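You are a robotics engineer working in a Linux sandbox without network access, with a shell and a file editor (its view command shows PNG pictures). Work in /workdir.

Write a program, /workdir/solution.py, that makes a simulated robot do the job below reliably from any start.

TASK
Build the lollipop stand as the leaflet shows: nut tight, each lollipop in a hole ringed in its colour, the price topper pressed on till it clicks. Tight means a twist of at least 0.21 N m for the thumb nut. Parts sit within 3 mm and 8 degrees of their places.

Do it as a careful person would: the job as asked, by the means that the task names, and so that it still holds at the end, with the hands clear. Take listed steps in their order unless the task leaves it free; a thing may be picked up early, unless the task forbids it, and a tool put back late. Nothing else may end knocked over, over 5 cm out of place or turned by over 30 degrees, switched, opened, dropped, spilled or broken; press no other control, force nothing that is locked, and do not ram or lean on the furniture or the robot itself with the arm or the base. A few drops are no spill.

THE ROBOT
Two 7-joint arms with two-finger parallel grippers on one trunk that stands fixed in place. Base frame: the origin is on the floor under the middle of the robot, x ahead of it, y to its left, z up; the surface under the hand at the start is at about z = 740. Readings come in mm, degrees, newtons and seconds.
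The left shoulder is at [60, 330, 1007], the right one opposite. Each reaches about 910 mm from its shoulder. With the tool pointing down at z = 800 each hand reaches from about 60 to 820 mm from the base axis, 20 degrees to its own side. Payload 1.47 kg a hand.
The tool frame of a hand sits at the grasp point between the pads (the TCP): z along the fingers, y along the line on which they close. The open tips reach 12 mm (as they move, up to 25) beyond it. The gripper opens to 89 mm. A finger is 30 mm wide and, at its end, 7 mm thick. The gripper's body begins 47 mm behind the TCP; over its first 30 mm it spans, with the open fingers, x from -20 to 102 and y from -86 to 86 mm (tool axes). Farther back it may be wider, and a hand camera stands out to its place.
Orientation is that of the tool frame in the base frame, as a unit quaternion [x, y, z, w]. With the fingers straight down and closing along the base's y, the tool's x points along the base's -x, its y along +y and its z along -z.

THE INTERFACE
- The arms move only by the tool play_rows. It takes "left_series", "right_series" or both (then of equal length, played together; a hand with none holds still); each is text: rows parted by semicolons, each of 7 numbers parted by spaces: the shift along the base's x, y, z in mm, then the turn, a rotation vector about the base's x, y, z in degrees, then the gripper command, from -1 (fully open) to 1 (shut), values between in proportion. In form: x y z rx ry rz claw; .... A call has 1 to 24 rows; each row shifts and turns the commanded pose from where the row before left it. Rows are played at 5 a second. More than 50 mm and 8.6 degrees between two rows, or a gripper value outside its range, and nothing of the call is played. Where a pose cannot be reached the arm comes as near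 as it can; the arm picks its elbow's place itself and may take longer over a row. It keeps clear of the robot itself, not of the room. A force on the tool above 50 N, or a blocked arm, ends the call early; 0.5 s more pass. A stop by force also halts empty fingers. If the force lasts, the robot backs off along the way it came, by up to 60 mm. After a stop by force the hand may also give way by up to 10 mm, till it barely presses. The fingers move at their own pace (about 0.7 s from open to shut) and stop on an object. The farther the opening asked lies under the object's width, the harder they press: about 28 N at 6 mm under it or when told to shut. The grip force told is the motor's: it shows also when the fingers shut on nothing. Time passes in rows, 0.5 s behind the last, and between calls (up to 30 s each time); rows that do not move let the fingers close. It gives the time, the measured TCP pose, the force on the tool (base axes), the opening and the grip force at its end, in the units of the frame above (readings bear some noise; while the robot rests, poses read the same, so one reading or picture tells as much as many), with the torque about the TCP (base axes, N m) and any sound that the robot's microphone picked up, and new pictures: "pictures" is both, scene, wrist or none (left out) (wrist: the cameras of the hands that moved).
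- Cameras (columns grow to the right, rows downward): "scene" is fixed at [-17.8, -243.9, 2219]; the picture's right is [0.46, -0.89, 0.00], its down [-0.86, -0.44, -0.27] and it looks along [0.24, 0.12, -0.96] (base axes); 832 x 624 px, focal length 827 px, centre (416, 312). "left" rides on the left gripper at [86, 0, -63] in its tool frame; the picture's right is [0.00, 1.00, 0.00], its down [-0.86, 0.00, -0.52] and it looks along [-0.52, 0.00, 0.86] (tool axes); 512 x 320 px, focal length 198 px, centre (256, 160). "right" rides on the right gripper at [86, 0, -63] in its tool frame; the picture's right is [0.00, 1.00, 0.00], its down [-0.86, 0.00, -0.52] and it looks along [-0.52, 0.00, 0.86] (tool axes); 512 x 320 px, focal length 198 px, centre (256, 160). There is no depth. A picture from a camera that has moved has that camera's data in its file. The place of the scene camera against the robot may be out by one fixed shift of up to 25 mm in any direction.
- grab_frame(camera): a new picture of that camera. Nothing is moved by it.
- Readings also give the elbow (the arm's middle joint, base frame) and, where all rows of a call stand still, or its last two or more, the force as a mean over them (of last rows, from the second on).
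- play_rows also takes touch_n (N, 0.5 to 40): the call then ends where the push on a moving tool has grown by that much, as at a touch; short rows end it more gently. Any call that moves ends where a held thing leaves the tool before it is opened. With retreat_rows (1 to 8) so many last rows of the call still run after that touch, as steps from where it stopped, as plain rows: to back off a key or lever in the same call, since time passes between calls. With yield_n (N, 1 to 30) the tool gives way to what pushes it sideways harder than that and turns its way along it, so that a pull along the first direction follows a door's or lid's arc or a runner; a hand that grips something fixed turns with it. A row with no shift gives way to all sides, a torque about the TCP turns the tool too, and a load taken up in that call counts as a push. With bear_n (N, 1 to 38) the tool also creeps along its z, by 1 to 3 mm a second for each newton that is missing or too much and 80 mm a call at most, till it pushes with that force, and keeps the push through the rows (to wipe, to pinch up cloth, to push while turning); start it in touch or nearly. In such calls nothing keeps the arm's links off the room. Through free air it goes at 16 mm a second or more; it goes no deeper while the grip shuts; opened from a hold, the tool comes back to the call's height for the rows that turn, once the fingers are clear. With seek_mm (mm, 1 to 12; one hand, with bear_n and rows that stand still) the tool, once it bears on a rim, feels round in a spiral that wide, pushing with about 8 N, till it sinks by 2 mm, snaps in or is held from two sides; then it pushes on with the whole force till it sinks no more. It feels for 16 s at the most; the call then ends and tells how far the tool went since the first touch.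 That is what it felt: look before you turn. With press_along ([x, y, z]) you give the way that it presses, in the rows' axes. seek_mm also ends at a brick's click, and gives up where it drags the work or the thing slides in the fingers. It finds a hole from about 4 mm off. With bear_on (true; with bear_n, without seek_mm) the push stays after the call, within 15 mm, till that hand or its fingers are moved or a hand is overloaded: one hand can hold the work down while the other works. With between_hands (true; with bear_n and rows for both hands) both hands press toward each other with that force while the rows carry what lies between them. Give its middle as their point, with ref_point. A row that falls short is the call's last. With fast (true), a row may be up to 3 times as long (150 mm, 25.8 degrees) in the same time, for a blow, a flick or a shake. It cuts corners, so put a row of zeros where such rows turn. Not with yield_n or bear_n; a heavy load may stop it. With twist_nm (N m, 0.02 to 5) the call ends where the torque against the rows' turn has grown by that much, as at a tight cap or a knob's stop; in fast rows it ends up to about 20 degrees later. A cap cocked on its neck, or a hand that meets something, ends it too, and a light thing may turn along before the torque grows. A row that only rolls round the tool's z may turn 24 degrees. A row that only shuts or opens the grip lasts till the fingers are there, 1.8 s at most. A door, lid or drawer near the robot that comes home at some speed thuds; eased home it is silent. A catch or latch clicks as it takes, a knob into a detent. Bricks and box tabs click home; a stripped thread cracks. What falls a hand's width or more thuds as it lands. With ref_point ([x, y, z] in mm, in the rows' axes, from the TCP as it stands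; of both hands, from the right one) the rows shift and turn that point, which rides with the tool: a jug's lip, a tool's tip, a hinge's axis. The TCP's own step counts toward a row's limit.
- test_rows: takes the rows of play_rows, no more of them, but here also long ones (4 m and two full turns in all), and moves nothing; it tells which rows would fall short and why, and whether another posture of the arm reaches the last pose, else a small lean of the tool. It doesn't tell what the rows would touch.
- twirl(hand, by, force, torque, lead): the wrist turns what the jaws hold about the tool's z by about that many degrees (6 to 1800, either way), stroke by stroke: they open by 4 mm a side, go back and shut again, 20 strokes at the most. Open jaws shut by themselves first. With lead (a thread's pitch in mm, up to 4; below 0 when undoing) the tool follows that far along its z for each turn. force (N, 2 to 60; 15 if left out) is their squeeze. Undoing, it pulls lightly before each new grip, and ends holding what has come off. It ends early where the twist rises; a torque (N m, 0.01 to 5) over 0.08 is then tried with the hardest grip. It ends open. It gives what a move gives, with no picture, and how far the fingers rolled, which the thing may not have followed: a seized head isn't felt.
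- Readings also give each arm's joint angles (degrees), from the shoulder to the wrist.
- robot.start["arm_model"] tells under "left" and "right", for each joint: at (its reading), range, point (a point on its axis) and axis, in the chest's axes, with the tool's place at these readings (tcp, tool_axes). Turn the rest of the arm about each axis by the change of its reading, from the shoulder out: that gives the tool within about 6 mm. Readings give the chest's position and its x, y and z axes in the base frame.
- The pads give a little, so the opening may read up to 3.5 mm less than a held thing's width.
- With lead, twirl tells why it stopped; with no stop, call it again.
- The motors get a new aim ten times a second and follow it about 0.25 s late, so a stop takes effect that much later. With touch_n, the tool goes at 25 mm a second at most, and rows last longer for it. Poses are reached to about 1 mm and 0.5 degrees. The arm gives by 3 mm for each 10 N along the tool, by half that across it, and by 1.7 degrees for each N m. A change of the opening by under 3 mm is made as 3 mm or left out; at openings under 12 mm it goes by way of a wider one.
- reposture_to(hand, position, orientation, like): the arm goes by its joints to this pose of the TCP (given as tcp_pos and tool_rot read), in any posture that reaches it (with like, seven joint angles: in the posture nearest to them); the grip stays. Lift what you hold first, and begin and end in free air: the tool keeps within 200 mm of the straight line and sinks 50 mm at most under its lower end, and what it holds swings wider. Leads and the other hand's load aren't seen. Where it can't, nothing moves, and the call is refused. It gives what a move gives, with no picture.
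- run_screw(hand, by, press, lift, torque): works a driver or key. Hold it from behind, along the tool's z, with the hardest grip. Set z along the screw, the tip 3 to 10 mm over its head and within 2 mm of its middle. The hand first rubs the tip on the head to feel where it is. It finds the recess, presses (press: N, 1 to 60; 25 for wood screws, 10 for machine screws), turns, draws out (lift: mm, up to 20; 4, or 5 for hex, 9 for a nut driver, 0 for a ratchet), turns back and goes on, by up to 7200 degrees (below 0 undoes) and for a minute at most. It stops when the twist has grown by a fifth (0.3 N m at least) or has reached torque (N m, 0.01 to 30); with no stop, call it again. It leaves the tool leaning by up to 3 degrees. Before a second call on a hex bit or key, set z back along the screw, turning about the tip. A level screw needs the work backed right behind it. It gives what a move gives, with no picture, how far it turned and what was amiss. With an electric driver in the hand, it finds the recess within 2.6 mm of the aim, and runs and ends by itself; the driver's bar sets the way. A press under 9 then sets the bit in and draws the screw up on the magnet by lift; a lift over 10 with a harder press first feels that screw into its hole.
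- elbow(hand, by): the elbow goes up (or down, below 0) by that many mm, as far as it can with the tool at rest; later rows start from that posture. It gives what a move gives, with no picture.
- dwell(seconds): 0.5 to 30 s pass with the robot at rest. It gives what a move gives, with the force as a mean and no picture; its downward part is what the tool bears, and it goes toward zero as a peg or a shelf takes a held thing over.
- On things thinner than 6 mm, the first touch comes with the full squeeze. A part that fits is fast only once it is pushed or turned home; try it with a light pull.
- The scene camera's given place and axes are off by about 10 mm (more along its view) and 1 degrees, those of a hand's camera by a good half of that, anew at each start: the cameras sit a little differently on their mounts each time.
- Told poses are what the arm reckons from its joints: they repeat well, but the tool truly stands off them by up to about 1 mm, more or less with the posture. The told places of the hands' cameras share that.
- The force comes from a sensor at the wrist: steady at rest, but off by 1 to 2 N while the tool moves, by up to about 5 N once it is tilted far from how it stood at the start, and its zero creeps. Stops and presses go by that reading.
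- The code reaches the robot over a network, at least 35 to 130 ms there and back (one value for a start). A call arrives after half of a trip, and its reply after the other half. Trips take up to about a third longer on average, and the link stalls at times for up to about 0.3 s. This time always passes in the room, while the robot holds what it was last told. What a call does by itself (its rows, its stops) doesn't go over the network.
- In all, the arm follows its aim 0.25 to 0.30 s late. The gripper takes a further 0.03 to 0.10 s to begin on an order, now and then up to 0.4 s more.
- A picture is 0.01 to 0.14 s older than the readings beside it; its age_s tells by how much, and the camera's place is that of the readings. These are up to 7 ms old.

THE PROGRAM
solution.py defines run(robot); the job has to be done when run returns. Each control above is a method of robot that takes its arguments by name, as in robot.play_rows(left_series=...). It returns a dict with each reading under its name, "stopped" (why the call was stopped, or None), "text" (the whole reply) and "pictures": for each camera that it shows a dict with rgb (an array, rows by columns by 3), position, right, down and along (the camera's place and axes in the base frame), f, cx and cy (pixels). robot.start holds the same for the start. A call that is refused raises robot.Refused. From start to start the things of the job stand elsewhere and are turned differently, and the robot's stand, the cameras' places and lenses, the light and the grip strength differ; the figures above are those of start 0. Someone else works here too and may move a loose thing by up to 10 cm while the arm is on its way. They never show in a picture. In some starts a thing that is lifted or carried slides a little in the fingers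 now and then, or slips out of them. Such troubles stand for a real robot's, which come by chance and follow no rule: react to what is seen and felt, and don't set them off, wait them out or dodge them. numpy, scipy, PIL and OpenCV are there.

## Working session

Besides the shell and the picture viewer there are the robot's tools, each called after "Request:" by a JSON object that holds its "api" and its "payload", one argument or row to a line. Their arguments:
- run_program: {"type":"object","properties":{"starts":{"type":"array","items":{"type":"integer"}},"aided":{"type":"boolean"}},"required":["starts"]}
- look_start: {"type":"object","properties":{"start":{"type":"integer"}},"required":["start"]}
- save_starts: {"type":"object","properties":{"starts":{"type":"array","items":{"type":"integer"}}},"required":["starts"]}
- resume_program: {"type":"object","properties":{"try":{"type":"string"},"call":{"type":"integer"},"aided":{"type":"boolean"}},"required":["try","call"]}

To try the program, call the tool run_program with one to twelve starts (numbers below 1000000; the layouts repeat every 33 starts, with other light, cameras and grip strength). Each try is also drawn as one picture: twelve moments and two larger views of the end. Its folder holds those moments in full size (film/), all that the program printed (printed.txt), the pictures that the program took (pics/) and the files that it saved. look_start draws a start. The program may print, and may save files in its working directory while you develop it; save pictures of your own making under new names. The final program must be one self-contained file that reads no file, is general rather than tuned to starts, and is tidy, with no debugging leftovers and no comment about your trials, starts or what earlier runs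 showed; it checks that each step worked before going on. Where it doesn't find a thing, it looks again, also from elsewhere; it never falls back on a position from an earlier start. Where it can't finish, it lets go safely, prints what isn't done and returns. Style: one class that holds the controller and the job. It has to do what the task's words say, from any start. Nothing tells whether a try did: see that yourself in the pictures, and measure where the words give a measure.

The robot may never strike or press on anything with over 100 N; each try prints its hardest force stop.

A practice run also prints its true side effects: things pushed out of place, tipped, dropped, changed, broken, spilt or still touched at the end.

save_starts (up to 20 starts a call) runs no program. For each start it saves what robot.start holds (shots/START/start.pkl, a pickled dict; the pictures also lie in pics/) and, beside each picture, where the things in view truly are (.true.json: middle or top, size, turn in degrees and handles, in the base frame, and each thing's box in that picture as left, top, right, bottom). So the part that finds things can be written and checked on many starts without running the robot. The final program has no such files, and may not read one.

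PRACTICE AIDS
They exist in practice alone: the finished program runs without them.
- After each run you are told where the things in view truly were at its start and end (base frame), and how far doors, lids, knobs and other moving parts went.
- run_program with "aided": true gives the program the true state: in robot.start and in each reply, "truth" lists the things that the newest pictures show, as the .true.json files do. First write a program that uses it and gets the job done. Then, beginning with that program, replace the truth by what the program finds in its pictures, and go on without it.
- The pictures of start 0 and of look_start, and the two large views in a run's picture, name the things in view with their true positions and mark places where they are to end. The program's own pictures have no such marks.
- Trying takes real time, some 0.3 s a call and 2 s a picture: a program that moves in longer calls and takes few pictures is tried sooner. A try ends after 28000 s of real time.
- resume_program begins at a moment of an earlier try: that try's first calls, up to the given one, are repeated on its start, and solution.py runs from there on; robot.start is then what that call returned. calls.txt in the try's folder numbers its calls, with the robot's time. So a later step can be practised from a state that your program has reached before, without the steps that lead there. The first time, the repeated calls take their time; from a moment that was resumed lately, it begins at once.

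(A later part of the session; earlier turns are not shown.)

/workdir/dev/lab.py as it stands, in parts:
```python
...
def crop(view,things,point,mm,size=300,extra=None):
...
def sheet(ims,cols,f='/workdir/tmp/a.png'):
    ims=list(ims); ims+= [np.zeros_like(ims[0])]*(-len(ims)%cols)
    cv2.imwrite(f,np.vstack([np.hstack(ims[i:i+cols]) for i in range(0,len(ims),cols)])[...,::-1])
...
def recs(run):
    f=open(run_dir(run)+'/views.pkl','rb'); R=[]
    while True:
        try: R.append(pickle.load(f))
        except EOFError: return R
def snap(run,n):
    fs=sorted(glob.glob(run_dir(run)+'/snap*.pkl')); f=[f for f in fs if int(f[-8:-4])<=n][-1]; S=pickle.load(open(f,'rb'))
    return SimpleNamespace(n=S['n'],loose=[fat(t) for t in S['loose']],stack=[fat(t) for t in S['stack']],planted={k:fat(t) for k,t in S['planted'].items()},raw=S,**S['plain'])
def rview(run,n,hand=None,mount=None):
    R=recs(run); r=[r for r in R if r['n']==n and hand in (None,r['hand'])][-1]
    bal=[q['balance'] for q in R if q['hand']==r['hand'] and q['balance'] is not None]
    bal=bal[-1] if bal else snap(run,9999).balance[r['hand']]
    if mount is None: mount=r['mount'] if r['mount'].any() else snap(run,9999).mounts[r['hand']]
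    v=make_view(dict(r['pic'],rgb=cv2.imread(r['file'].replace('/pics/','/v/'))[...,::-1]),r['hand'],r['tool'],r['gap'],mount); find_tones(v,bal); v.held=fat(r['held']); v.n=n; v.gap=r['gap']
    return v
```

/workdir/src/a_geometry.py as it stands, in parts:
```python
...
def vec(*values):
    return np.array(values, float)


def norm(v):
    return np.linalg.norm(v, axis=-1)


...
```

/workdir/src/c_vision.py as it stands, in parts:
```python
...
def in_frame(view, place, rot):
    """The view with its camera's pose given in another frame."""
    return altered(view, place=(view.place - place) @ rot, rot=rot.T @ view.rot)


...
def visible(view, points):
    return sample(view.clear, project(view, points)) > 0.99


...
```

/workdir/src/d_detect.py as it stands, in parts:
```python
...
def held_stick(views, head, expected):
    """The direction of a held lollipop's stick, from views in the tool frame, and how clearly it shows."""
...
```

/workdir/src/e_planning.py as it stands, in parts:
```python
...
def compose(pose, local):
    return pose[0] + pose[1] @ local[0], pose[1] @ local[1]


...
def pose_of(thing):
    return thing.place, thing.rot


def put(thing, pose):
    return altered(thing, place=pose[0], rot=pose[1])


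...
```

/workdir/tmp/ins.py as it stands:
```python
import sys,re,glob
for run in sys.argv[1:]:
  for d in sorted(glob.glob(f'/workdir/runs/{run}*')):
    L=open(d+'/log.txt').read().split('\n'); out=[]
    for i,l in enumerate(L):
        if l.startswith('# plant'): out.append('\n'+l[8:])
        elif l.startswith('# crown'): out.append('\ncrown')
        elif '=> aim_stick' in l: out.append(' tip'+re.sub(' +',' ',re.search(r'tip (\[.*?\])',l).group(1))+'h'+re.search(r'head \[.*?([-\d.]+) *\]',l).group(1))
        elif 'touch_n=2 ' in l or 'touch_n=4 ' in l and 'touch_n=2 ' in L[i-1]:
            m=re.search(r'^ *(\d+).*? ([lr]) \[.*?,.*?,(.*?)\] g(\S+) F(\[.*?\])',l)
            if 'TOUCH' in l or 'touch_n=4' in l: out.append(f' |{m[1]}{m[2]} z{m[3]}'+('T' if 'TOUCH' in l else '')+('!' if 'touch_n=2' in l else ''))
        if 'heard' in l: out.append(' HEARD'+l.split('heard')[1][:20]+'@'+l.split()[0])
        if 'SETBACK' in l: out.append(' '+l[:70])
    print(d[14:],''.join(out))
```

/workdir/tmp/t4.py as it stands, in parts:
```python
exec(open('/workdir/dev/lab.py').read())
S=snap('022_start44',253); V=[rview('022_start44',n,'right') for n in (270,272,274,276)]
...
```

```bash
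cd /workdir; python tmp/ins.py 023_start45 023_start46 023_start47 023_start48 | cut -c1-330; grep -n "SETBACK" -B9 runs/023_start45/log.txt | cut -c1-230 | grep -v test | head -34
```

```text
023_start45  !! SETBACK the green has slipped out of the left hand
red @183 tip[-1.6 -0.2 98.2]h15.7 |215l z879.4T
red @217 tip[-3.8 0.3 98. ]h15.6 |252l z878.4T
red @254 tip[-1.9 0.5 98.7]h16.3 |299r z880.2T
red @301 tip[-3.9 -0.4 99.5]h17.1 |329l z894.7T! tip[-2.7 -0.2 99.9]h17.4 |335l z881.0T
green @337 tip[-2.1 0.2 99.5]h17. |377r z883.8T
green @379 tip[-1.8 0. 98. ]h15.5 |410l z880.4T
green @412 tip[-2.1 0.5 98.2]h15.8 |443l z882.0T
green @445 !! SETBACK the green lollipop sits askew in the fingers
green @488 tip[-2.9 3. 95.9]h13.4 |521r z875.7T
yellow @523 !! SETBACK the yellow has slipped out of the left hand
yellow @544 tip[-0.4 -0.2 97.2]h14.7 |575r z944.0T
yellow @577 tip[ 1.8 -0.5 95. ]h12.5 |611l z939.1T
yellow @613 tip[-1.3 0.7 97.2]h14.7 |644r z943.9T
yellow @646 tip[-1.5 0.2 96.7]h14.2 |691r z943.4T
crown HEARD: snap@727
023_start46  !! SETBACK the fingers did not close on the small tier
red @184 tip[-16.2 0.6 98.8]h18.2 |215l z899.7T! tip[-16.8 0.8 99.2]h18.6 |223l z885.7T
red @225 tip[-3. -1.8 94.7]h12.2 |255l z886.2T! tip[-4. -1.6 94.4]h12. |262l z887.2T! tip[-5. -1.6 94.5]h12.1 |269l z885.7T! tip[-4.5 -1.5 94.3]h11.9 |276l z888.3T! tip[-3.8 -1.7 94.4]h12. |283l z888.5T! tip[-4.7 -1.7 94.3]h11.9 |291l z874.6T
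red @293 tip[-17.5 0.1 97.7]h17.5 |340l z886.5T tip[-16. -0.4 98.5]h17.7 |348l z886.3T tip[-17.3 -0.4 99.4]h18.6 |355l z886.4T
red @357 tip[-2.9 -0.3 98.7]h16.2 |416r z881.1T
green @418 tip[-3.1 0.2 97.8]h15.4 |451l z880.5T
green @453 tip[ 4. -0.4 98.3]h15.9 |485r z879.6T
green @487 tip[-17.1 0.5 98.6]h18.2 |518l z885.6T
green @520 tip[-1.4 0.2 98.9]h16.5 |569r z880.4T
yellow @571 tip[-2.8 -0.7 99.6]h17.2 |601l z962.0T! tip[ -3. -0.1 100.3]h17.8 |608l z948.0T
yellow @610 tip[ 0. 0. 97.5]h15. |640r z960.6T! tip[-3.9 0. 99.6]h17.2 |647r z960.0T! tip[ -3.4 -0.7 100. ]h17.6 |655r z946.9T
yellow @657 tip[-4. 0. 97.8]h15.4 |685l z944.5T
yellow @687 tip[-15.4 -0.1 95.5]h14.7 |719l z944.3T
crown !! SETBACK the topper does not go onto the stud !! SETBACK the right hand finds no way to where it is needed
crown !! SETBACK the topper does not go onto the stud
crown !! SETBACK the topper does not go onto the stud
crown !! SETBACK the topper does not go onto the stud
crown HEARD: snap@1075
023_start47 
red @161 tip[-1.5 -1.3 98.5]h16.1 |194l z880.1T
red @196 tip[-0.8 0.2 98.8]h16.3 |226l z882.4T
red @228 tip[ 0. -0. 98.1]h15.6 |261l z880.4T
red @263 tip[-2.2 0.3 98.6]h16.2 |323r z880.2T
green @325 tip[-3.2 0.2 98.7]h16.3 |356l z883.3T
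green @358 tip[-2.9 -0.7 99. ]h16.5 |389l z882.4T
green @391 tip[ -3.2 -0.3 100. ]h17.5 |422l z885.1T
green @424 !! SETBACK no green is to be seen
green @447 !! SETBACK no green is to be seen
green @471 !! SETBACK no green is to be seen
green @495 !! SETBACK no green is to be seen
green @520 !! SETBACK no green is to be seen
green @544 !! SETBACK no green is to be seen
green @568 !! SETBACK no green is to be seen
023_start48 
red @151 tip[-1.9 0.8 97.7]h15.2 |182l z879.8T
red @184 tip[-2.1 0.6 98.9]h16.5 |219l z882.9T
red @221 tip[-3.1 -0.1 99.1]h16.7 |256l z895.3T! tip[-2.7 -0.5 99.7]h17.3 |263l z883.3T
red @265 tip[-1.4 0.4 99.4]h16.9 |320r z879.4T
green @322 tip[-2.5 -0. 99.5]h17. |351l z883.2T
green @353 tip[-1.1 -0.4 98. ]h15.5 |384l z879.0T
green @386 tip[-0.5 0.1 97.5]h15. |419l z879.7T
green @421 tip[-2.6 1.1 98.1]h15.7 |450r z879.3T
yellow @452 tip[-0.5 -0.2 96.8]h14.4 |485l z943.4T
yellow @487 tip[-1. -0.6 96.3]h13.9 |523l z942.8T
yellow @525 tip[-3.1 -0.7 99.9]h17.5 |559l z948.4T
yellow @561 tip[-2.4 0.8 97.8]h15.3 |611r z941.6T
crown HEARD: snap@644
72-   => sight_stand foot[569.1  61.8 740. ] yaw16.5 s0.95 foot[569.1  61.8 740. ] yaw16.5 s0.95 [ -3.4  -2.9 -13.7  -0.5  -0.6  -0.1] cpu0.0
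73-## relocate green[593.7 -69.3 752.5] az90 el-7 s0.69 (left,right) @44
74-### pick green[593.7 -69.3 752.5] az90 el-7 s0.69 grasp(left [593.7 -26.7 766.5] lean[0. 0. 0.] yaw90 o26 w4.0 c0.6) @44
75-    47  102.5  r9  [pic] l [591.8,-23.4,840.7] g26.2 F[-0.3,-0.4,0.2] J[16,43,24,80,-19,61,-46] e1189 
76-    48  103.5  r1   l [589.0,-23.7,797.6] g26.2 F[-0.4,-0.2,0.1] J[17,46,23,82,-19,56,-42] e1177 
77-    49  105.5  r7 touch_n=5  l [591.0,-25.8,766.0] g26.2 F[-0.2,-0.1,0.6] M[0.02,-0.04,0.0] J[18,49,22,82,-20,53,-42] e1162 
78-    50  106.9  r2  [pic] l [590.9,-25.6,765.9] g3.5 F[-0.2,-0.2,0.6] J[18,49,22,82,-20,53,-42] e1162 
79-    51  108.1  r2   l [591.3,-25.5,778.4] g3.5 F[-0.2,-0.2,0.3] J[18,48,22,82,-20,54,-42] e1167 
80-    52  109.3  r3   l [590.3,-25.4,841.2] g0.0 F[-0.1,-0.1,0.1] J[17,43,24,80,-18,61,-43] e1190 stopped in row 3 (left hand): the held thing left the tool; the commanded pose is now the measured one
81:!! SETBACK the green has slipped out of the left hand
--
566-   463  893.1  r1   r [400.1,-93.6,849.4] g25.9 F[-0.4,-0.5,-0.9] J[-12,-5,37,147,58,37,68] e1302 
567-   464  894.3  r3   r [399.8,-124.1,901.0] g25.9 F[-0.2,-0.7,-1.1] J[-17,-16,35,147,54,51,70] e1300 
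568-   466  898.0  r11   r [310.6,-559.1,1039.7] g25.9 F[0.3,-0.7,-0.8] J[-34,-28,-7,131,-3,76,-5] e1291 
569-   => hand_over ['green[ 0.  0. 15.] az180 el70 s0.82'] cpu0.4
570-   471  903.3  r20  [pic] l [495.5,104.9,915.4] g25.0 F[0.5,-0.5,0.5] J[-20,-2,44,133,24,34,-53] e1301 
571-## aim_stick left [500.1 100.3 794. ] [[ 0.5 -0.9  0.2]
572- [-0.8 -0.5 -0.3]
573- [ 0.3  0.  -0.9]] @471
574-   472  904.6  r3  [pic] l [490.8,84.3,909.8] g25.0 F[0.4,-0.2,0.4] J[-18,-1,45,133,21,32,-49] e1300 
575:!! SETBACK the green lollipop sits askew in the fingers
--
642-# plant yellow @523
643-## pick yellow[ 356.7 -121.7  752.5] az156 el-6 s0.66 grasp(left [ 317.5 -104.6  766.5] lean[0. 0. 0.] yaw156 o26 w4.0 c0.3) @523
644-   525 1004.9  r24   r [310.3,-561.6,1040.6] g38.1 F[0.2,0.1,-0.8] J[-33,-27,-8,131,-4,77,-4] e1291 
645-   527 1009.3  r17  [pic] l [317.8,-104.6,841.5] g25.9 F[0.3,0.3,0.5] J[-68,-28,123,117,30,51,15] e1253 
646-   528 1010.3  r1   l [318.4,-103.9,798.7] g25.9 F[0.6,0.1,0.7] J[-72,-32,129,118,35,46,12] e1238 
647-   529 1012.3  r7 touch_n=5  l [317.2,-104.6,765.9] g25.9 F[0.4,0.1,0.8] M[-0.01,0.05,0.01] J[-75,-36,132,118,40,43,9] e1223 
648-   530 1013.8  r2  [pic] l [317.3,-104.5,766.0] g3.8 F[0.4,0.1,0.8] J[-75,-36,132,118,40,43,9] e1223 
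649-   531 1014.8  r2   l [317.2,-104.4,778.1] g3.8 F[0.3,0.2,0.3] J[-74,-35,131,118,38,44,10] e1228 
650-   532 1016.0  r3   l [317.5,-104.8,841.5] g0.0 F[0.6,-0.1,0.5] J[-68,-27,124,118,30,50,15] e1254 stopped in row 3 (left hand): the held thing left the tool; the commanded pose is now the measured one
651:!! SETBACK the yellow has slipped out of the left hand
```

```bash
cd /workdir; grep -n "mounts\|=> sight_stand" runs/023_start46/log.txt | cut -c1-230 | awk '!s[substr($0,length($0)-50,44)]++' | head; awk '/^# crown/{c++} c==1' runs/023_start46/log.txt | grep -A22 "=> hand_over" | cut -c1-240 | sed 's/J\[[^]]*\] e[0-9]*//'; grep -n "SETBACK the fingers did not" -B7 runs/023_start46/log.txt | cut -c1-200
```

```text
9:   => survey missing [] mounts {'left': array([-3.3, -0.3,  2.4, -0. , -0.5, -0.3]), 'right': array([ 6.3,  0.5, -5.6,  0.3,  0. , -0.2])}
41:   => sight_stand foot[593.1 -77.7 740. ] yaw24.5 s0.97 foot[593.1 -77.7 740. ] yaw24.5 s0.97 [-3.2 -1.3  1.9 -0.2 -0.5 -0.3] cpu0.7
96:   => sight_stand foot[593.1 -77.7 740. ] yaw24.5 s0.97 large tier[593.1 -77.7 778. ] yaw114.5 s0.95 [-3.2 -1.3  1.9 -0.2 -0.5 -0.3] cpu0.0
143:   => survey missing [] mounts {'left': array([-3.2, -1.3,  1.9, -0.2, -0.5, -0.3]), 'right': array([ 6.2,  0.3, -5.6,  0.2,  0. , -0.2])}
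166:   => sight_stand foot[593.3 -78.  740. ] yaw24.5 s0.97 large tier[593.3 -78.  778. ] yaw115.0 s0.95 [-3.2 -1.3  1.9 -0.2 -0.5 -0.3] cpu0.0
211:   => sight_stand foot[593.3 -78.  740. ] yaw24.5 s0.97 small tier[593.3 -78.  842. ] yaw115.2 s0.72 [-3.2 -1.3  1.9 -0.2 -0.5 -0.3] cpu0.0
516:   => sight_stand foot[593.6 -77.  740. ] yaw24.5 s0.97 small tier[593.6 -77.  842. ] yaw114.3 s0.72 [ 5.9 -2.3 -5.8 -0.1  0.1 -0.2] cpu0.9
1011:   => survey missing [] mounts {'left': array([-3.2, -1.3,  1.8, -0.2, -0.5, -0.3]), 'right': array([ 5.9, -2.3, -5.8, -0.1,  0.1, -0.2])}
   => hand_over ['topper[ 0.  0. 80.] az0 el-90 s0.75'] cpu0.4
   746 1306.4  r24   r [560.8,-60.5,1040.5] g5.2 F[0.1,-0.2,-0.7]  
   747 1308.0  r5  [pic] r [592.4,-78.1,1027.1] g5.2 F[0.4,0.1,-0.7]  
## check_stand right @747
   => check_stand small tier[593.6 -77.  842. ] yaw114.3 s0.72 cpu0.0
   748 1309.4  r4   r [590.5,-76.0,1000.8] g5.2 F[0.2,-0.1,-0.7]  
   749 1310.4  r2   r [592.1,-74.8,1001.3] g5.2 F[0.3,-0.1,-0.9]  
   750 1311.9  r13 touch_n=3  r [592.0,-74.7,997.6] g5.2 F[0.5,0.2,-0.3] M[0.0,0.04,0.01]  stopped in row 5 (right hand): TOUCH
   751 1314.3  r9 bear_n=8 press_along=[0, 0, -1]  r [592.0,-74.5,997.6] g5.2 F[-1.9,-1.4,7.8] M[-0.12,0.17,0.0]  
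   752 1330.6  r4 bear_n=8 seek_mm=4 press_along=[0, 0, -1]  r [591.4,-75.3,990.5] g5.2 F[0.1,-0.7,1.0] M[0.05,0.01,0.01]  the right tool went since the first touch: [-0.7, -0.7, -7.2] | stopped in row 4 (right 
   753 1331.8  r3   r [592.0,-75.2,1004.9] g5.2 F[0.1,-0.2,-0.4]  
   754 1332.8  r2   r [592.1,-73.8,1001.3] g5.2 F[0.1,0.0,-0.5]  
   755 1334.3  r13 touch_n=3  r [592.2,-73.5,997.6] g5.2 F[0.3,0.0,-0.1] M[0.02,0.03,0.01]  stopped in row 5 (right hand): TOUCH
   756 1336.7  r9 bear_n=8 press_along=[0, 0, -1]  r [592.3,-73.3,997.6] g5.2 F[-1.8,-1.2,7.8] M[-0.1,0.2,0.0]  
   757 1342.0  r4 bear_n=8 seek_mm=7 press_along=[0, 0, -1]  r [592.2,-77.2,989.8] g5.2 F[-0.2,0.2,0.8] M[-0.02,0.03,0.01]  the right tool went since the first touch: [-0.3, -3.8, -7.5] | stopped in row 4 (right
   758 1343.2  r3   r [591.8,-77.3,1004.5] g5.2 F[0.0,-0.4,-0.8]  
   759 1344.2  r2   r [592.4,-73.8,1002.4] g5.2 F[-0.1,-0.3,-0.4]  
   760 1345.2  r2   r [592.4,-74.7,1002.1] g5.2 F[-0.2,-0.1,-0.4]  
   761 1346.7  r13 touch_n=3  r [592.2,-74.4,997.5] g5.2 F[0.1,-0.2,0.0] M[0.06,-0.01,0.01]  stopped in row 5 (right hand): TOUCH
   762 1349.1  r9 bear_n=8 press_along=[0, 0, -1]  r [592.3,-74.2,997.5] g5.2 F[-1.9,-1.5,7.8] M[-0.07,0.17,0.01]  
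   763 1354.4  r4 bear_n=8 seek_mm=10 press_along=[0, 0, -1]  r [593.1,-78.4,990.0] g5.2 F[-0.3,0.1,1.0] M[0.0,0.06,0.01]  the right tool went since the first touch: [0.8, -4.2, -7.5] | stopped in row 4 (right h
   764 1355.6  r3   r [593.4,-78.7,1005.2] g5.2 F[0.0,-0.3,-0.2]  
!! SETBACK the topper does not go onto the stud
123-## sight_stand left @78
124-   => sight_stand foot[593.1 -77.7 740. ] yaw24.5 s0.97 large tier[593.1 -77.7 778. ] yaw114.5 s0.95 [-3.2 -1.3  1.9 -0.2 -0.5 -0.3] cpu0.0
125-## pick small tier[794.8 294.1 740. ] yaw21.5 s0.85 grasp(left [794.  294.8 786.9] lean[-7.7 -9.2  0. ] yaw140 o50 w32.0 c0.5) @78
126-    81  152.4  r18  [pic] l [793.8,296.7,861.6] g49.9 F[0.3,-0.2,0.2] J[-5,56,10,54,-1,62,-39] e1129 
127-    82  153.2  r1   l [795.7,297.1,823.7] g49.9 F[0.4,-0.2,2.0] J[-5,58,10,56,-1,57,-39] e1118 
128-    83  155.2  r7 touch_n=5  l [792.5,295.7,786.5] g49.9 F[0.2,0.2,0.3] M[-0.03,0.04,-0.01] J[-5,60,10,58,-1,53,-40] e1107 
129-    84  156.6  r2  [pic] l [792.5,295.6,786.5] g22.1 F[0.3,0.2,0.3] J[-5,60,10,58,-1,53,-40] e1107 
130:!! SETBACK the fingers did not close on the small tier
```

```bash
cd /workdir; cat > tmp/h1.py <<'E'
import re,glob,numpy as np
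R=[]
for d in sorted(glob.glob('/workdir/runs/02[23]*')):
    L=open(d+'/log.txt').read().split('\n')
    for i,l in enumerate(L):
        if l.startswith('# plant'): col=l.split()[2]
        if '=> aim_stick' in l:
            tip=np.array(re.search(r'tip \[(.*?)\]',l)[1].split(),float); head=np.array(re.search(r'head \[(.*?)\]',l)[1].split(),float)
        if 'touch_n=4 ' in l and 'touch_n=2 ' in L[i-1] and 'TOUCH' in l:
            m=re.search(r' ([lr]) \[.*?,.*?,(.*?)\]',l); z=float(m[2])-(928 if col=='yellow' else 864)
            w=(tip-head)/82.5; R.append((int(d[-2:]),m[1]=='l',head[0],head[2],w[0],z,head@w))
R=np.array(R); np.set_printoptions(precision=1,suppress=True,linewidth=200)
for s in np.unique(R[:,0]):
  for h in (1,0):
    r=R[(R[:,0]==s)&(R[:,1]==h)]
    if len(r): print(int(s),'lr'[1-h],' '.join(f'({x:.1f},{z:.1f}{"*" if w<-0.12 else ""})->{t:.1f}' for _,_,x,z,w,t,e in r))
print(np.polyfit(R[:,6]-15,R[:,5]-15,1), np.std(R[:,5]-R[:,6]), np.std(R[:,5]), np.std(R[:,5]-np.polyval(np.polyfit(R[:,6],R[:,5],1),R[:,6])))
E
python tmp/h1.py; cat > tmp/t5.py <<'E'
exec(open('/workdir/dev/lab.py').read())
ims=[]
for n in (471,472):
    v=rview('023_start45',n,'left'); T=put(v.held,compose(v.tool,pose_of(v.held))); ims.append(crop(v,[T],T.place+50*T.rot[:,2],60,400))
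    u=in_frame(v,*v.tool); w,c=held_stick([u],v.held.place,v.held.rot[:,2]); print(n,v.held.place+82.5*w,c)
S=snap('023_start47',9999); 
R=[r for r in recs('023_start47')][:12]
P=vec(601,-30,750); V=[rview('023_start47',r['n'],r['hand']) for r in R]
V=sorted([v for v in V if visible(v,P[None])[0]],key=lambda v:norm(v.place-P))
ims+=[crop(v,[],P,80,400) for v in V[:2]]
sheet(ims,4)
E
python tmp/t5.py; sed -n 9,32p runs/023_start47/log.txt | cut -c1-100 | grep "green\|topper\|peg"
```

```text
38 l (0.5,17.7)->20.7 (0.0,17.1)->20.0 (0.5,16.9)->19.3 (1.6,16.2)->17.4 (1.3,16.4)->16.5 (1.2,15.5)->17.0 (1.7,15.1)->16.7
38 r (-0.0,15.8)->15.2 (0.3,17.1*)->19.4 (0.9,16.3)->15.6 (2.4,15.0)->15.3 (1.3,15.4)->15.9
44 l (-0.4,18.3)->20.7 (0.3,16.4)->19.3 (-0.4,15.3)->14.7
45 l (0.2,15.7)->15.4 (0.8,15.6)->14.4 (0.6,17.4)->17.0 (0.1,15.5)->16.4 (0.3,15.8)->18.0 (-0.2,12.5)->11.1
45 r (0.2,16.3)->16.2 (-0.1,17.0)->19.8 (-0.6,13.4)->11.7 (1.3,14.7)->16.0 (1.3,14.7)->15.9 (1.3,14.2)->15.4
46 l (0.8,18.6*)->21.7 (-0.7,11.9)->10.6 (1.9,17.5*)->22.5 (0.9,17.7*)->22.3 (-0.3,18.6*)->22.4 (-0.2,15.4)->16.5 (1.1,18.2*)->21.6 (0.3,17.8)->20.0 (-0.4,15.4)->16.5 (1.2,14.7*)->16.3
46 r (0.1,16.2)->17.1 (0.5,15.9)->15.6 (1.0,16.5)->16.4 (0.2,17.6)->18.9
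47 l (-0.1,16.1)->16.1 (-0.1,16.3)->18.4 (0.0,15.6)->16.4 (-0.7,16.3)->19.3 (0.0,16.5)->18.4 (0.3,17.5)->21.1
47 r (1.0,16.2)->16.2
48 l (0.8,15.2)->15.8 (1.1,16.5)->18.9 (0.4,17.3)->19.3 (0.7,17.0)->19.2 (-0.1,15.5)->15.0 (0.5,15.0)->15.7 (1.7,14.4)->15.4 (1.5,13.9)->14.8 (0.9,17.5)->20.4
48 r (0.1,16.9)->15.4 (-0.1,15.7)->15.3 (1.1,15.3)->13.6
[1.7 0.5] 1.6964567177648362 2.657180523286536 1.4046335469464835
471 [-58.17   6.65  73.12] 0.4799061791919176
472 [-54.98 -11.19  75.48] 0.2836076951890241
   => survey missing ['green'] mounts {'left': array([-3.4,  4.6, -0.1, -0.5,  0.2,  0.1]), 'right':
      peg block[494.3 -77.1 740. ] yaw-2.5 s0.64 st1.00
      topper[581.1 -68.8 750.9] az-178 el9 s0.76 st1.00
```

View /workdir/tmp/a.png

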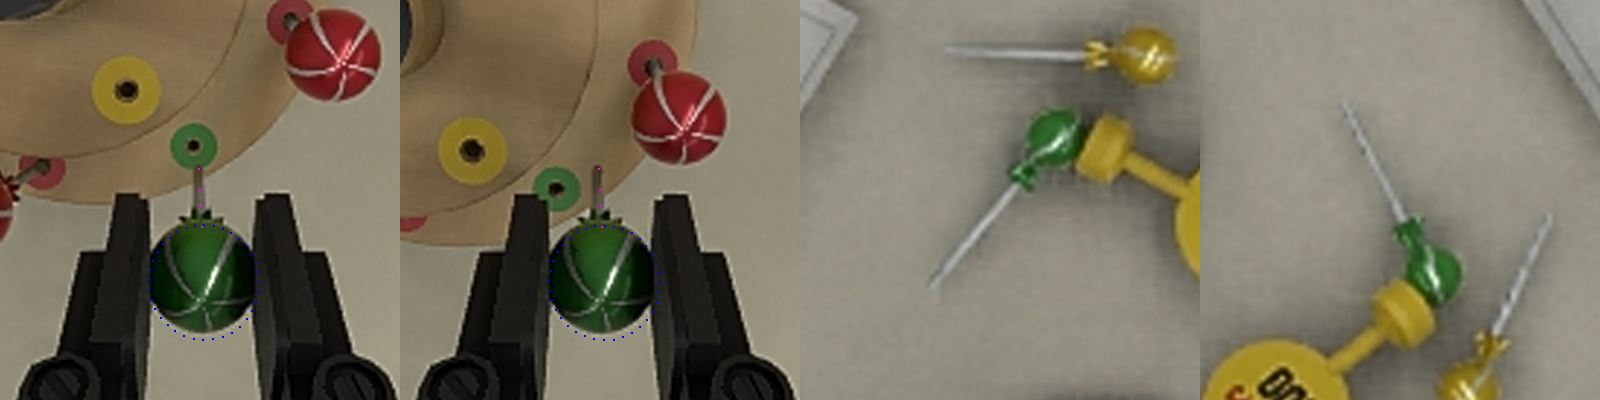

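```bash
cd /workdir && wc -l src/*.py && cat build.sh && cat src/a_geometry.py src/b_models.py
```

```text
  142 src/a_geometry.py
  184 src/b_models.py
  207 src/c_vision.py
  229 src/d_detect.py
  320 src/e_planning.py
  229 src/m_motion.py
  123 src/n_seeing.py
  114 src/o_handling.py
  372 src/p_job.py
 1920 total
#!/bin/bash
# build.sh [dev]: joins the sources into solution.py; with 'dev', adds the logging shim
cd /workdir; cat src/*.py > solution.py
[ "$1" = dev ] && echo "exec(open('/workdir/dev/shim.py').read())" >> solution.py
python -m py_compile solution.py && wc -l solution.py
"""Builds the lollipop stand: threads the parts on the post, tightens the nut,
stands each lollipop in a hole of its colour and presses the price topper on.

Lengths are in mm and angles in degrees; places are in the robot's base frame.
"""
from types import SimpleNamespace

import cv2
import numpy as np
from scipy.spatial import cKDTree
from scipy.spatial.transform import Rotation

HANDS = ("left", "right")
OTHER = {"left": "right", "right": "left"}
SIDE = {"left": 1.0, "right": -1.0}
EX, EY, UP = np.eye(3)
DOWN = np.diag([-1.0, 1.0, -1.0])
FULL_GAP = 88.8


# ---------------------------------------------------------------- geometry

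def vec(*values):
    return np.array(values, float)


def norm(v):
    return np.linalg.norm(v, axis=-1)


def unit(v):
    v = np.asarray(v, float)
    return v / np.maximum(norm(v), 1e-9)[..., None]


def heading(angle):
    """The level unit vector(s) at this azimuth."""
    a = np.radians(angle)
    return np.stack([np.cos(a), np.sin(a), np.zeros_like(a)], -1)


def azimuth(v):
    return np.degrees(np.arctan2(v[..., 1], v[..., 0]))


def wrap(angle, period=360.0):
    return (angle + period / 2) % period - period / 2


def turn(rotvec):
    return Rotation.from_rotvec(rotvec, degrees=True).as_matrix()


def rotvec(matrix):
    return Rotation.from_matrix(matrix).as_rotvec(degrees=True)


def swing(a, b):
    """The shortest rotation that takes direction a to direction b."""
    axis = np.cross(a, b)
    return turn(unit(axis) * np.degrees(np.arctan2(norm(axis), a @ b)))


def frame(z, x):
    """The axes with this z, and with an x as near as may be to the given one."""
    z = unit(z)
    y = unit(np.cross(z, x))
    return np.stack([np.cross(y, z), y, z], -1)


def across(axis):
    """Two unit vectors square to an axis and to each other."""
    return frame(axis, EX if abs(axis[0]) < 0.8 else EY).T[:2]


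def tool_axes(yaw, lean=0.0):
    """The tool pointing down with its camera looking toward yaw; a lean above 0 lowers the camera."""
    return turn(yaw * UP) @ turn(-lean * EY) @ DOWN


# -------------------------------------------------------------- kinematics

def arm_from_model(model, chest, chest_axes):
    return SimpleNamespace(
        mishaps=[],
        at=np.radians(model["at"]),
        points=np.array(model["point"]) @ chest_axes + chest,
        axes=unit(np.array(model["axis"]) @ chest_axes),
        tcp=np.array(model["tcp"]) @ chest_axes + chest,
        tool=Rotation.from_matrix((np.array(model["tool_axes"]) @ chest_axes).T).as_matrix())


def forward(arm, joints):
    """Tool places, tool axes, joint points and joint axes for rows of joint angles (radians)."""
    rot, shift = np.tile(np.eye(3), (len(joints), 1, 1)), np.zeros((len(joints), 3))
    points, axes = [], []
    for k, (point, axis) in enumerate(zip(arm.points, arm.axes)):
        points.append(rot @ point + shift)
        axes.append(rot @ axis)
        skew = np.cross(np.eye(3), axis)
        angle = (joints[:, k] - arm.at[k])[:, None, None]
        rot = rot @ (np.eye(3) + np.sin(angle) * skew + (1 - np.cos(angle)) * skew @ skew)
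        shift = points[-1] - rot @ point
    return rot @ arm.tcp + shift, rot @ arm.tool, np.stack(points, 1), np.stack(axes, 1)


def postures(arm, places, rots):
    """Elbow-up joint angles (degrees) for tool poses, and a cost for each.

    The cost is inf out of reach, and raised near the poses at which the arm has had a mishap."""
    places, rots = np.reshape(places, (-1, 3)), np.reshape(rots, (-1, 3, 3))
    sense = np.sign(arm.axes[0, 2])
    bearing = azimuth(places - 200 * rots[:, :, 2] - arm.points[0])
    roll = wrap(bearing - azimuth(rots[:, :, 0] + np.cross(rots[:, :, 1], -UP)))
    joints = np.tile(vec(0, 15, 0, 105, 0, 60, 0), (len(places), 1))
    joints[:, 0], joints[:, 6] = sense * bearing, sense * roll
    joints = np.radians(joints)
    free = [0, 1, 3, 4, 5, 6]
    for _ in range(24):
        place, rot, points, axes = forward(arm, joints)
        error = np.hstack([(places - place) / 300, np.radians(rotvec(rots @ rot.transpose(0, 2, 1)))])
        if np.abs(error).max() < 1e-3:
            break
        jac = np.concatenate([np.cross(axes, place[:, None] - points) / 300, axes], 2)[:, free]
        step = np.linalg.solve(jac @ jac.transpose(0, 2, 1) + 2e-3 * np.eye(6), jac @ error[..., None])[..., 0]
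        joints[:, free] += step / np.maximum(1, np.abs(step).max(1) / 0.4)[:, None]
    joints = wrap(np.degrees(joints))
    elbow, twist, bend, roll = joints[:, 3], np.abs(joints[:, 4]), joints[:, 5], np.abs(joints[:, 6])
    strain = np.stack([(roll - 100) / 25, (50 - elbow) / 25, (elbow - 155) / 15, (30 - bend) / 15,
                       (twist - 75) / 30, (bend - 130) / 20], 1)
    cost = (np.maximum(strain, 0) ** 2).sum(1)
    for place, rot in arm.mishaps:
        cost += 6 * np.exp(-(norm(places - place) / 30) ** 2 - (norm(rotvec(rots @ rot.T)) / 22) ** 2)
    unfit = (norm(error) > 5e-3) | (roll > 135) | (elbow < 22) | (elbow > 174) | (bend < 10) | (twist > 125)
    return joints, np.where(unfit, np.inf, cost)


def split_rotation(rot):
    """A tool orientation as the lean of its z from straight down (a rotation vector) and its yaw."""
    lean = swing(-UP, rot[:, 2])
    return rotvec(lean), azimuth(-(lean.T @ rot)[:, 0])



# ------------------------------------------------------------------ shapes

def polygon(radius, sides=None):
    """The corners of a regular polygon round a circle, with a flat toward x."""
    sides = sides or 4 * int(np.clip(radius / 2.2, 5, 18))
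    return heading((np.arange(sides) + 0.5) * 360 / sides) * radius / np.cos(np.pi / sides)


def oblong(length, width):
    return polygon(0.5, 4) * vec(length, width, 0)


def prism_edges(corners, low, high, spacing, bevel=(0, 0)):
    """Points on a convex prism's edges, with the edge's direction and the normals of the faces that meet there.

    A bevel cuts the top edge back by its width and height."""
    rims = [corners + low * UP, corners + (high - bevel[1]) * UP]
    if bevel[0]:
        rims.append(corners - bevel[0] * unit(corners) + high * UP)
    sides = np.roll(corners, -1, 0) - corners
    walls = [unit(np.cross(sides, upper - lower + 1e-3 * UP)) for lower, upper in zip(rims, rims[1:])]
    faces = [np.tile(-UP, (len(corners), 1)), *walls, np.tile(UP, (len(corners), 1))]
    lines = [line for k, rim in enumerate(rims) for line in zip(rim, np.roll(rim, -1, 0), faces[k], faces[k + 1])]
    if high - low > 3:
        lines += [line for k, wall in enumerate(walls) for line in zip(*rims[k:k + 2], wall, np.roll(wall, 1, 0))]
    rows = []
    for a, b, face, other in lines:
        count = max(1, round(norm(b - a) / spacing))
        rows += [(a + (k + 0.5) / count * (b - a), unit(b - a), face, other) for k in range(count)]
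    return np.array(rows).transpose(1, 0, 2)


def prism(tone, corners, low, high, at=(0, 0, 0), axes=np.eye(3), spacing=3.0, bevel=(0, 0), trust=1.0):
    """A part of a model: a convex outline drawn out along the z of some axes."""
    edges = prism_edges(corners, low, high, spacing, bevel) @ axes.T
    edges[0] += at
    return SimpleNamespace(tone=tone, trust=trust, edges=lambda eye: edges)


def spot(tone, radius, z, at=(0, 0, 0), trust=1.0):
    """A part of a model: a level disc."""
    return prism(tone, polygon(radius), z, z, at, trust=trust)


def ball(tone, radius):
    """A part of a model: a sphere round the origin."""
    circle = prism_edges(polygon(radius, 36), 0, 0, 5)

    def edges(eye):
        nearness = (radius / norm(eye)) ** 2
        facing = circle @ np.vstack([across(unit(eye)), unit(eye)])
        facing[0] = facing[0] * np.sqrt(1 - nearness) + nearness * eye
        return facing
    return SimpleNamespace(tone=tone, trust=1.0, edges=edges)


def beads(points, radius=0.0):
    """Points with a radius each; solids are sets of these."""
    points = np.reshape(points, (-1, 3))
    return np.c_[points, np.full(len(points), radius)]


def rod(start, end, radius):
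    return beads(np.linspace(start, end, int(norm(np.subtract(end, start)) / 3) + 2), radius)


def drum(radius, low, high, step=5.0):
    """Beads on the wall and the top of an upright cylinder."""
    hoops = [(radius, z) for z in np.linspace(low, high, int((high - low) / 8) + 2)]
    hoops += [(r, high) for r in np.arange(radius - 1.4 * step, 0, -1.4 * step)]
    return beads(np.concatenate([r * heading(np.linspace(0, 360, int(6.3 * r / step) + 3)) + z * UP for r, z in hoops]))


def slab(length, width, z, step=5.0):
    """Beads on a level rectangle."""
    x, y = (np.linspace(-size / 2, size / 2, int(size / step) + 2) for size in (length, width))
    return beads(np.stack(np.meshgrid(x, y, z), -1))


def placed(solid, place, rot=np.eye(3)):
    return np.c_[solid[:, :3] @ rot.T + place, solid[:, 3]]


def box_corners(low, high):
    return np.stack(np.meshgrid(*zip(low, high)), -1).reshape(-1, 3)


# -------------------------------------------------------------- the things

TABLE = 740.0
COLOURS = ("red", "green", "yellow")
LYING = (*COLOURS, "topper")
HEAD, STICK, HOLE_DEPTH = 12.5, 82.5, 12.5
RESTING = -np.degrees(np.arcsin((HEAD - 2) / (STICK - 2)))
STUD, POST_TOP = 163.0, 176.0
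SIGN = 70.0
RINGS = {"large tier": [(COLOURS[k % 2], 80 * heading(45.0 * k) + 16 * UP) for k in range(8)],
         "small tier": [("yellow", 42 * heading(45.0 + 90 * k) + 16 * UP) for k in range(4)]}
FACING_Y = turn(-90 * EX)
LEANING = turn(18 * EY)

# How far a fit may move a thing: along x, y and z, and about them.
ROUND = vec(30, 30, 0.05, 0.02, 0.02, 0.02)
FLAT = vec(30, 30, 0.05, 0.02, 0.02, 20)
LOOSE = vec(30, 30, 30, 30, 30, 30)
ROLLING = vec(30, 30, 10, 0.02, 0.02, 0.02)


def tier(name, radius, height):
    parts = [prism("wood", polygon(radius + 0.5), -1, 16, spacing=8, trust=0.02)]
    parts += [spot(colour, 9.25, 0, at) for colour, at in RINGS[name]]
    return parts, np.r_[drum(radius, 0, 16), drum(16, 16, height)], FLAT


def lollipop(colour):
    return [ball(colour, HEAD - 0.7)], np.r_[beads(0 * UP, HEAD), rod(15 * UP, 20 * UP, 5), rod(24 * UP, 80.5 * UP, 2)], ROLLING


# Each kind's parts as they look, its solid, and its slack. Upright things have their origin on the table,
# a lollipop in its head with z along the stick, the topper in its socket's mouth with z toward the sign.
MODELS = {
    "foot": ([prism("red", polygon(67.5), 0, 9, spacing=6)],
             np.r_[drum(68, 0, 13), rod(16 * UP, 128 * UP, 7), rod(128 * UP, 172 * UP, 4.5)], ROUND),
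    "large tier": tier("large tier", 92, 42),
    "small tier": tier("small tier", 56, 38),
    "block": ([prism("wood", oblong(310, 95), 0, 23, spacing=8, trust=0.1)]
              + [prism("dark", oblong(4.5, 4.5), 23, 23, (x, y, 0), trust=0.5)
                 for x in np.arange(-137.5, 140, 55) for y in (-30, 30)],
              np.r_[slab(310, 95, 23), slab(310, 95, 12, 7)], FLAT),
    "peg block": ([prism("wood", oblong(58.5, 58.5), 0, 11, trust=0.1)],
                  np.r_[slab(58.5, 58.5, 11), rod(14 * UP, 21 * UP, 4)], FLAT),
    "leaflet": ([prism("pale", oblong(1, 416), 0, 310, axes=LEANING, spacing=12, trust=0.01),
                 prism("pale", oblong(185, 416), 0, 1, (92, 0, 0), spacing=12, trust=0.01)],
                placed(slab(320, 420, 0, 12) + vec(-160, 0, 0, 2), 0 * UP, LEANING @ turn(90 * EY)), FLAT),
    "topper": ([prism("yellow", polygon(12.5, 28), 0, 14, bevel=(2, 2)), prism("yellow", polygon(4), 16, 41),
                prism("yellow", polygon(28.2), -2.2, 2.2, SIGN * UP, FACING_Y)],
               np.r_[drum(12.5, 0, 14), rod(14 * UP, 42 * UP, 4), placed(drum(26, 0, 0) + vec(0, 0, 0, 2.3), SIGN * UP, FACING_Y)],
               LOOSE),
    "spacer": ([prism("red", polygon(15), 0, 22), spot("dark", 7.7, 22)], drum(15, 0, 22), ROUND),
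    "collar": ([spot("pale", 16, 9), spot("dark", 4.3, 9)], drum(16, 0, 9), ROUND),
    "nut": ([prism("black", polygon(14.7), 0, 14)], drum(15, 0, 14), ROUND),
    **{colour: lollipop(colour) for colour in COLOURS},
}


def make_thing(kind, place, rot=np.eye(3), views=()):
    parts, solid, slack = MODELS[kind]
    return SimpleNamespace(kind=kind, place=np.array(place, float), rot=rot, parts=parts, solid=solid, slack=slack,
                           views=list(views), sighted=0, support=0.0, stick=1.0)


def altered(thing, **changes):
    return SimpleNamespace(**{**vars(thing), **changes})


def solid_of(things):
    return np.concatenate([np.zeros((0, 4))] + [placed(t.solid, t.place, t.rot) for t in things])


# ------------------------------------------------------------- the gripper

FINGER_BOXES = 8
CAMERA = vec(86, 0, -63)
MOUNT_SLACK = vec(5, 5, 12, 0.6, 0.6, 0.6)


def tip_reach(gap):
    """How far the finger tips stand out beyond the TCP."""
    return np.interp(gap, [0, 20, 35, 50, 70, FULL_GAP], [25, 25, 24, 22, 18, 12])


def gripper_boxes(gap):
    """Boxes round the gripper, in the tool frame, each as its low and its high corner."""
    inner, tip = gap / 2, tip_reach(gap)
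    finger = [((-15, inner, tip - 12), (15, inner + 7, tip)),
              ((-15, inner, tip - 34), (15, inner + 13.5, tip - 12)),
              ((-16, inner, tip - 52), (16, inner + 24, tip - 34)),
              ((-19, inner, -75), (19, min(inner + 52, 86), tip - 52))]
    mirrored = [((low[0], -high[1], low[2]), (high[0], -low[1], high[2])) for low, high in finger]
    body = [((-21, -53, -80), (36, 53, -47)), ((-30, -55, -115), (38, 55, -80)), ((-45, -55, -260), (45, 55, -115)),
            ((-58, -17, -119), (-30, 17, -81)), ((36, -17, -125), (90, 17, -85)), ((71, -18, -97), (113, 18, -60))]
    return np.array(finger + mirrored + body, float)
```

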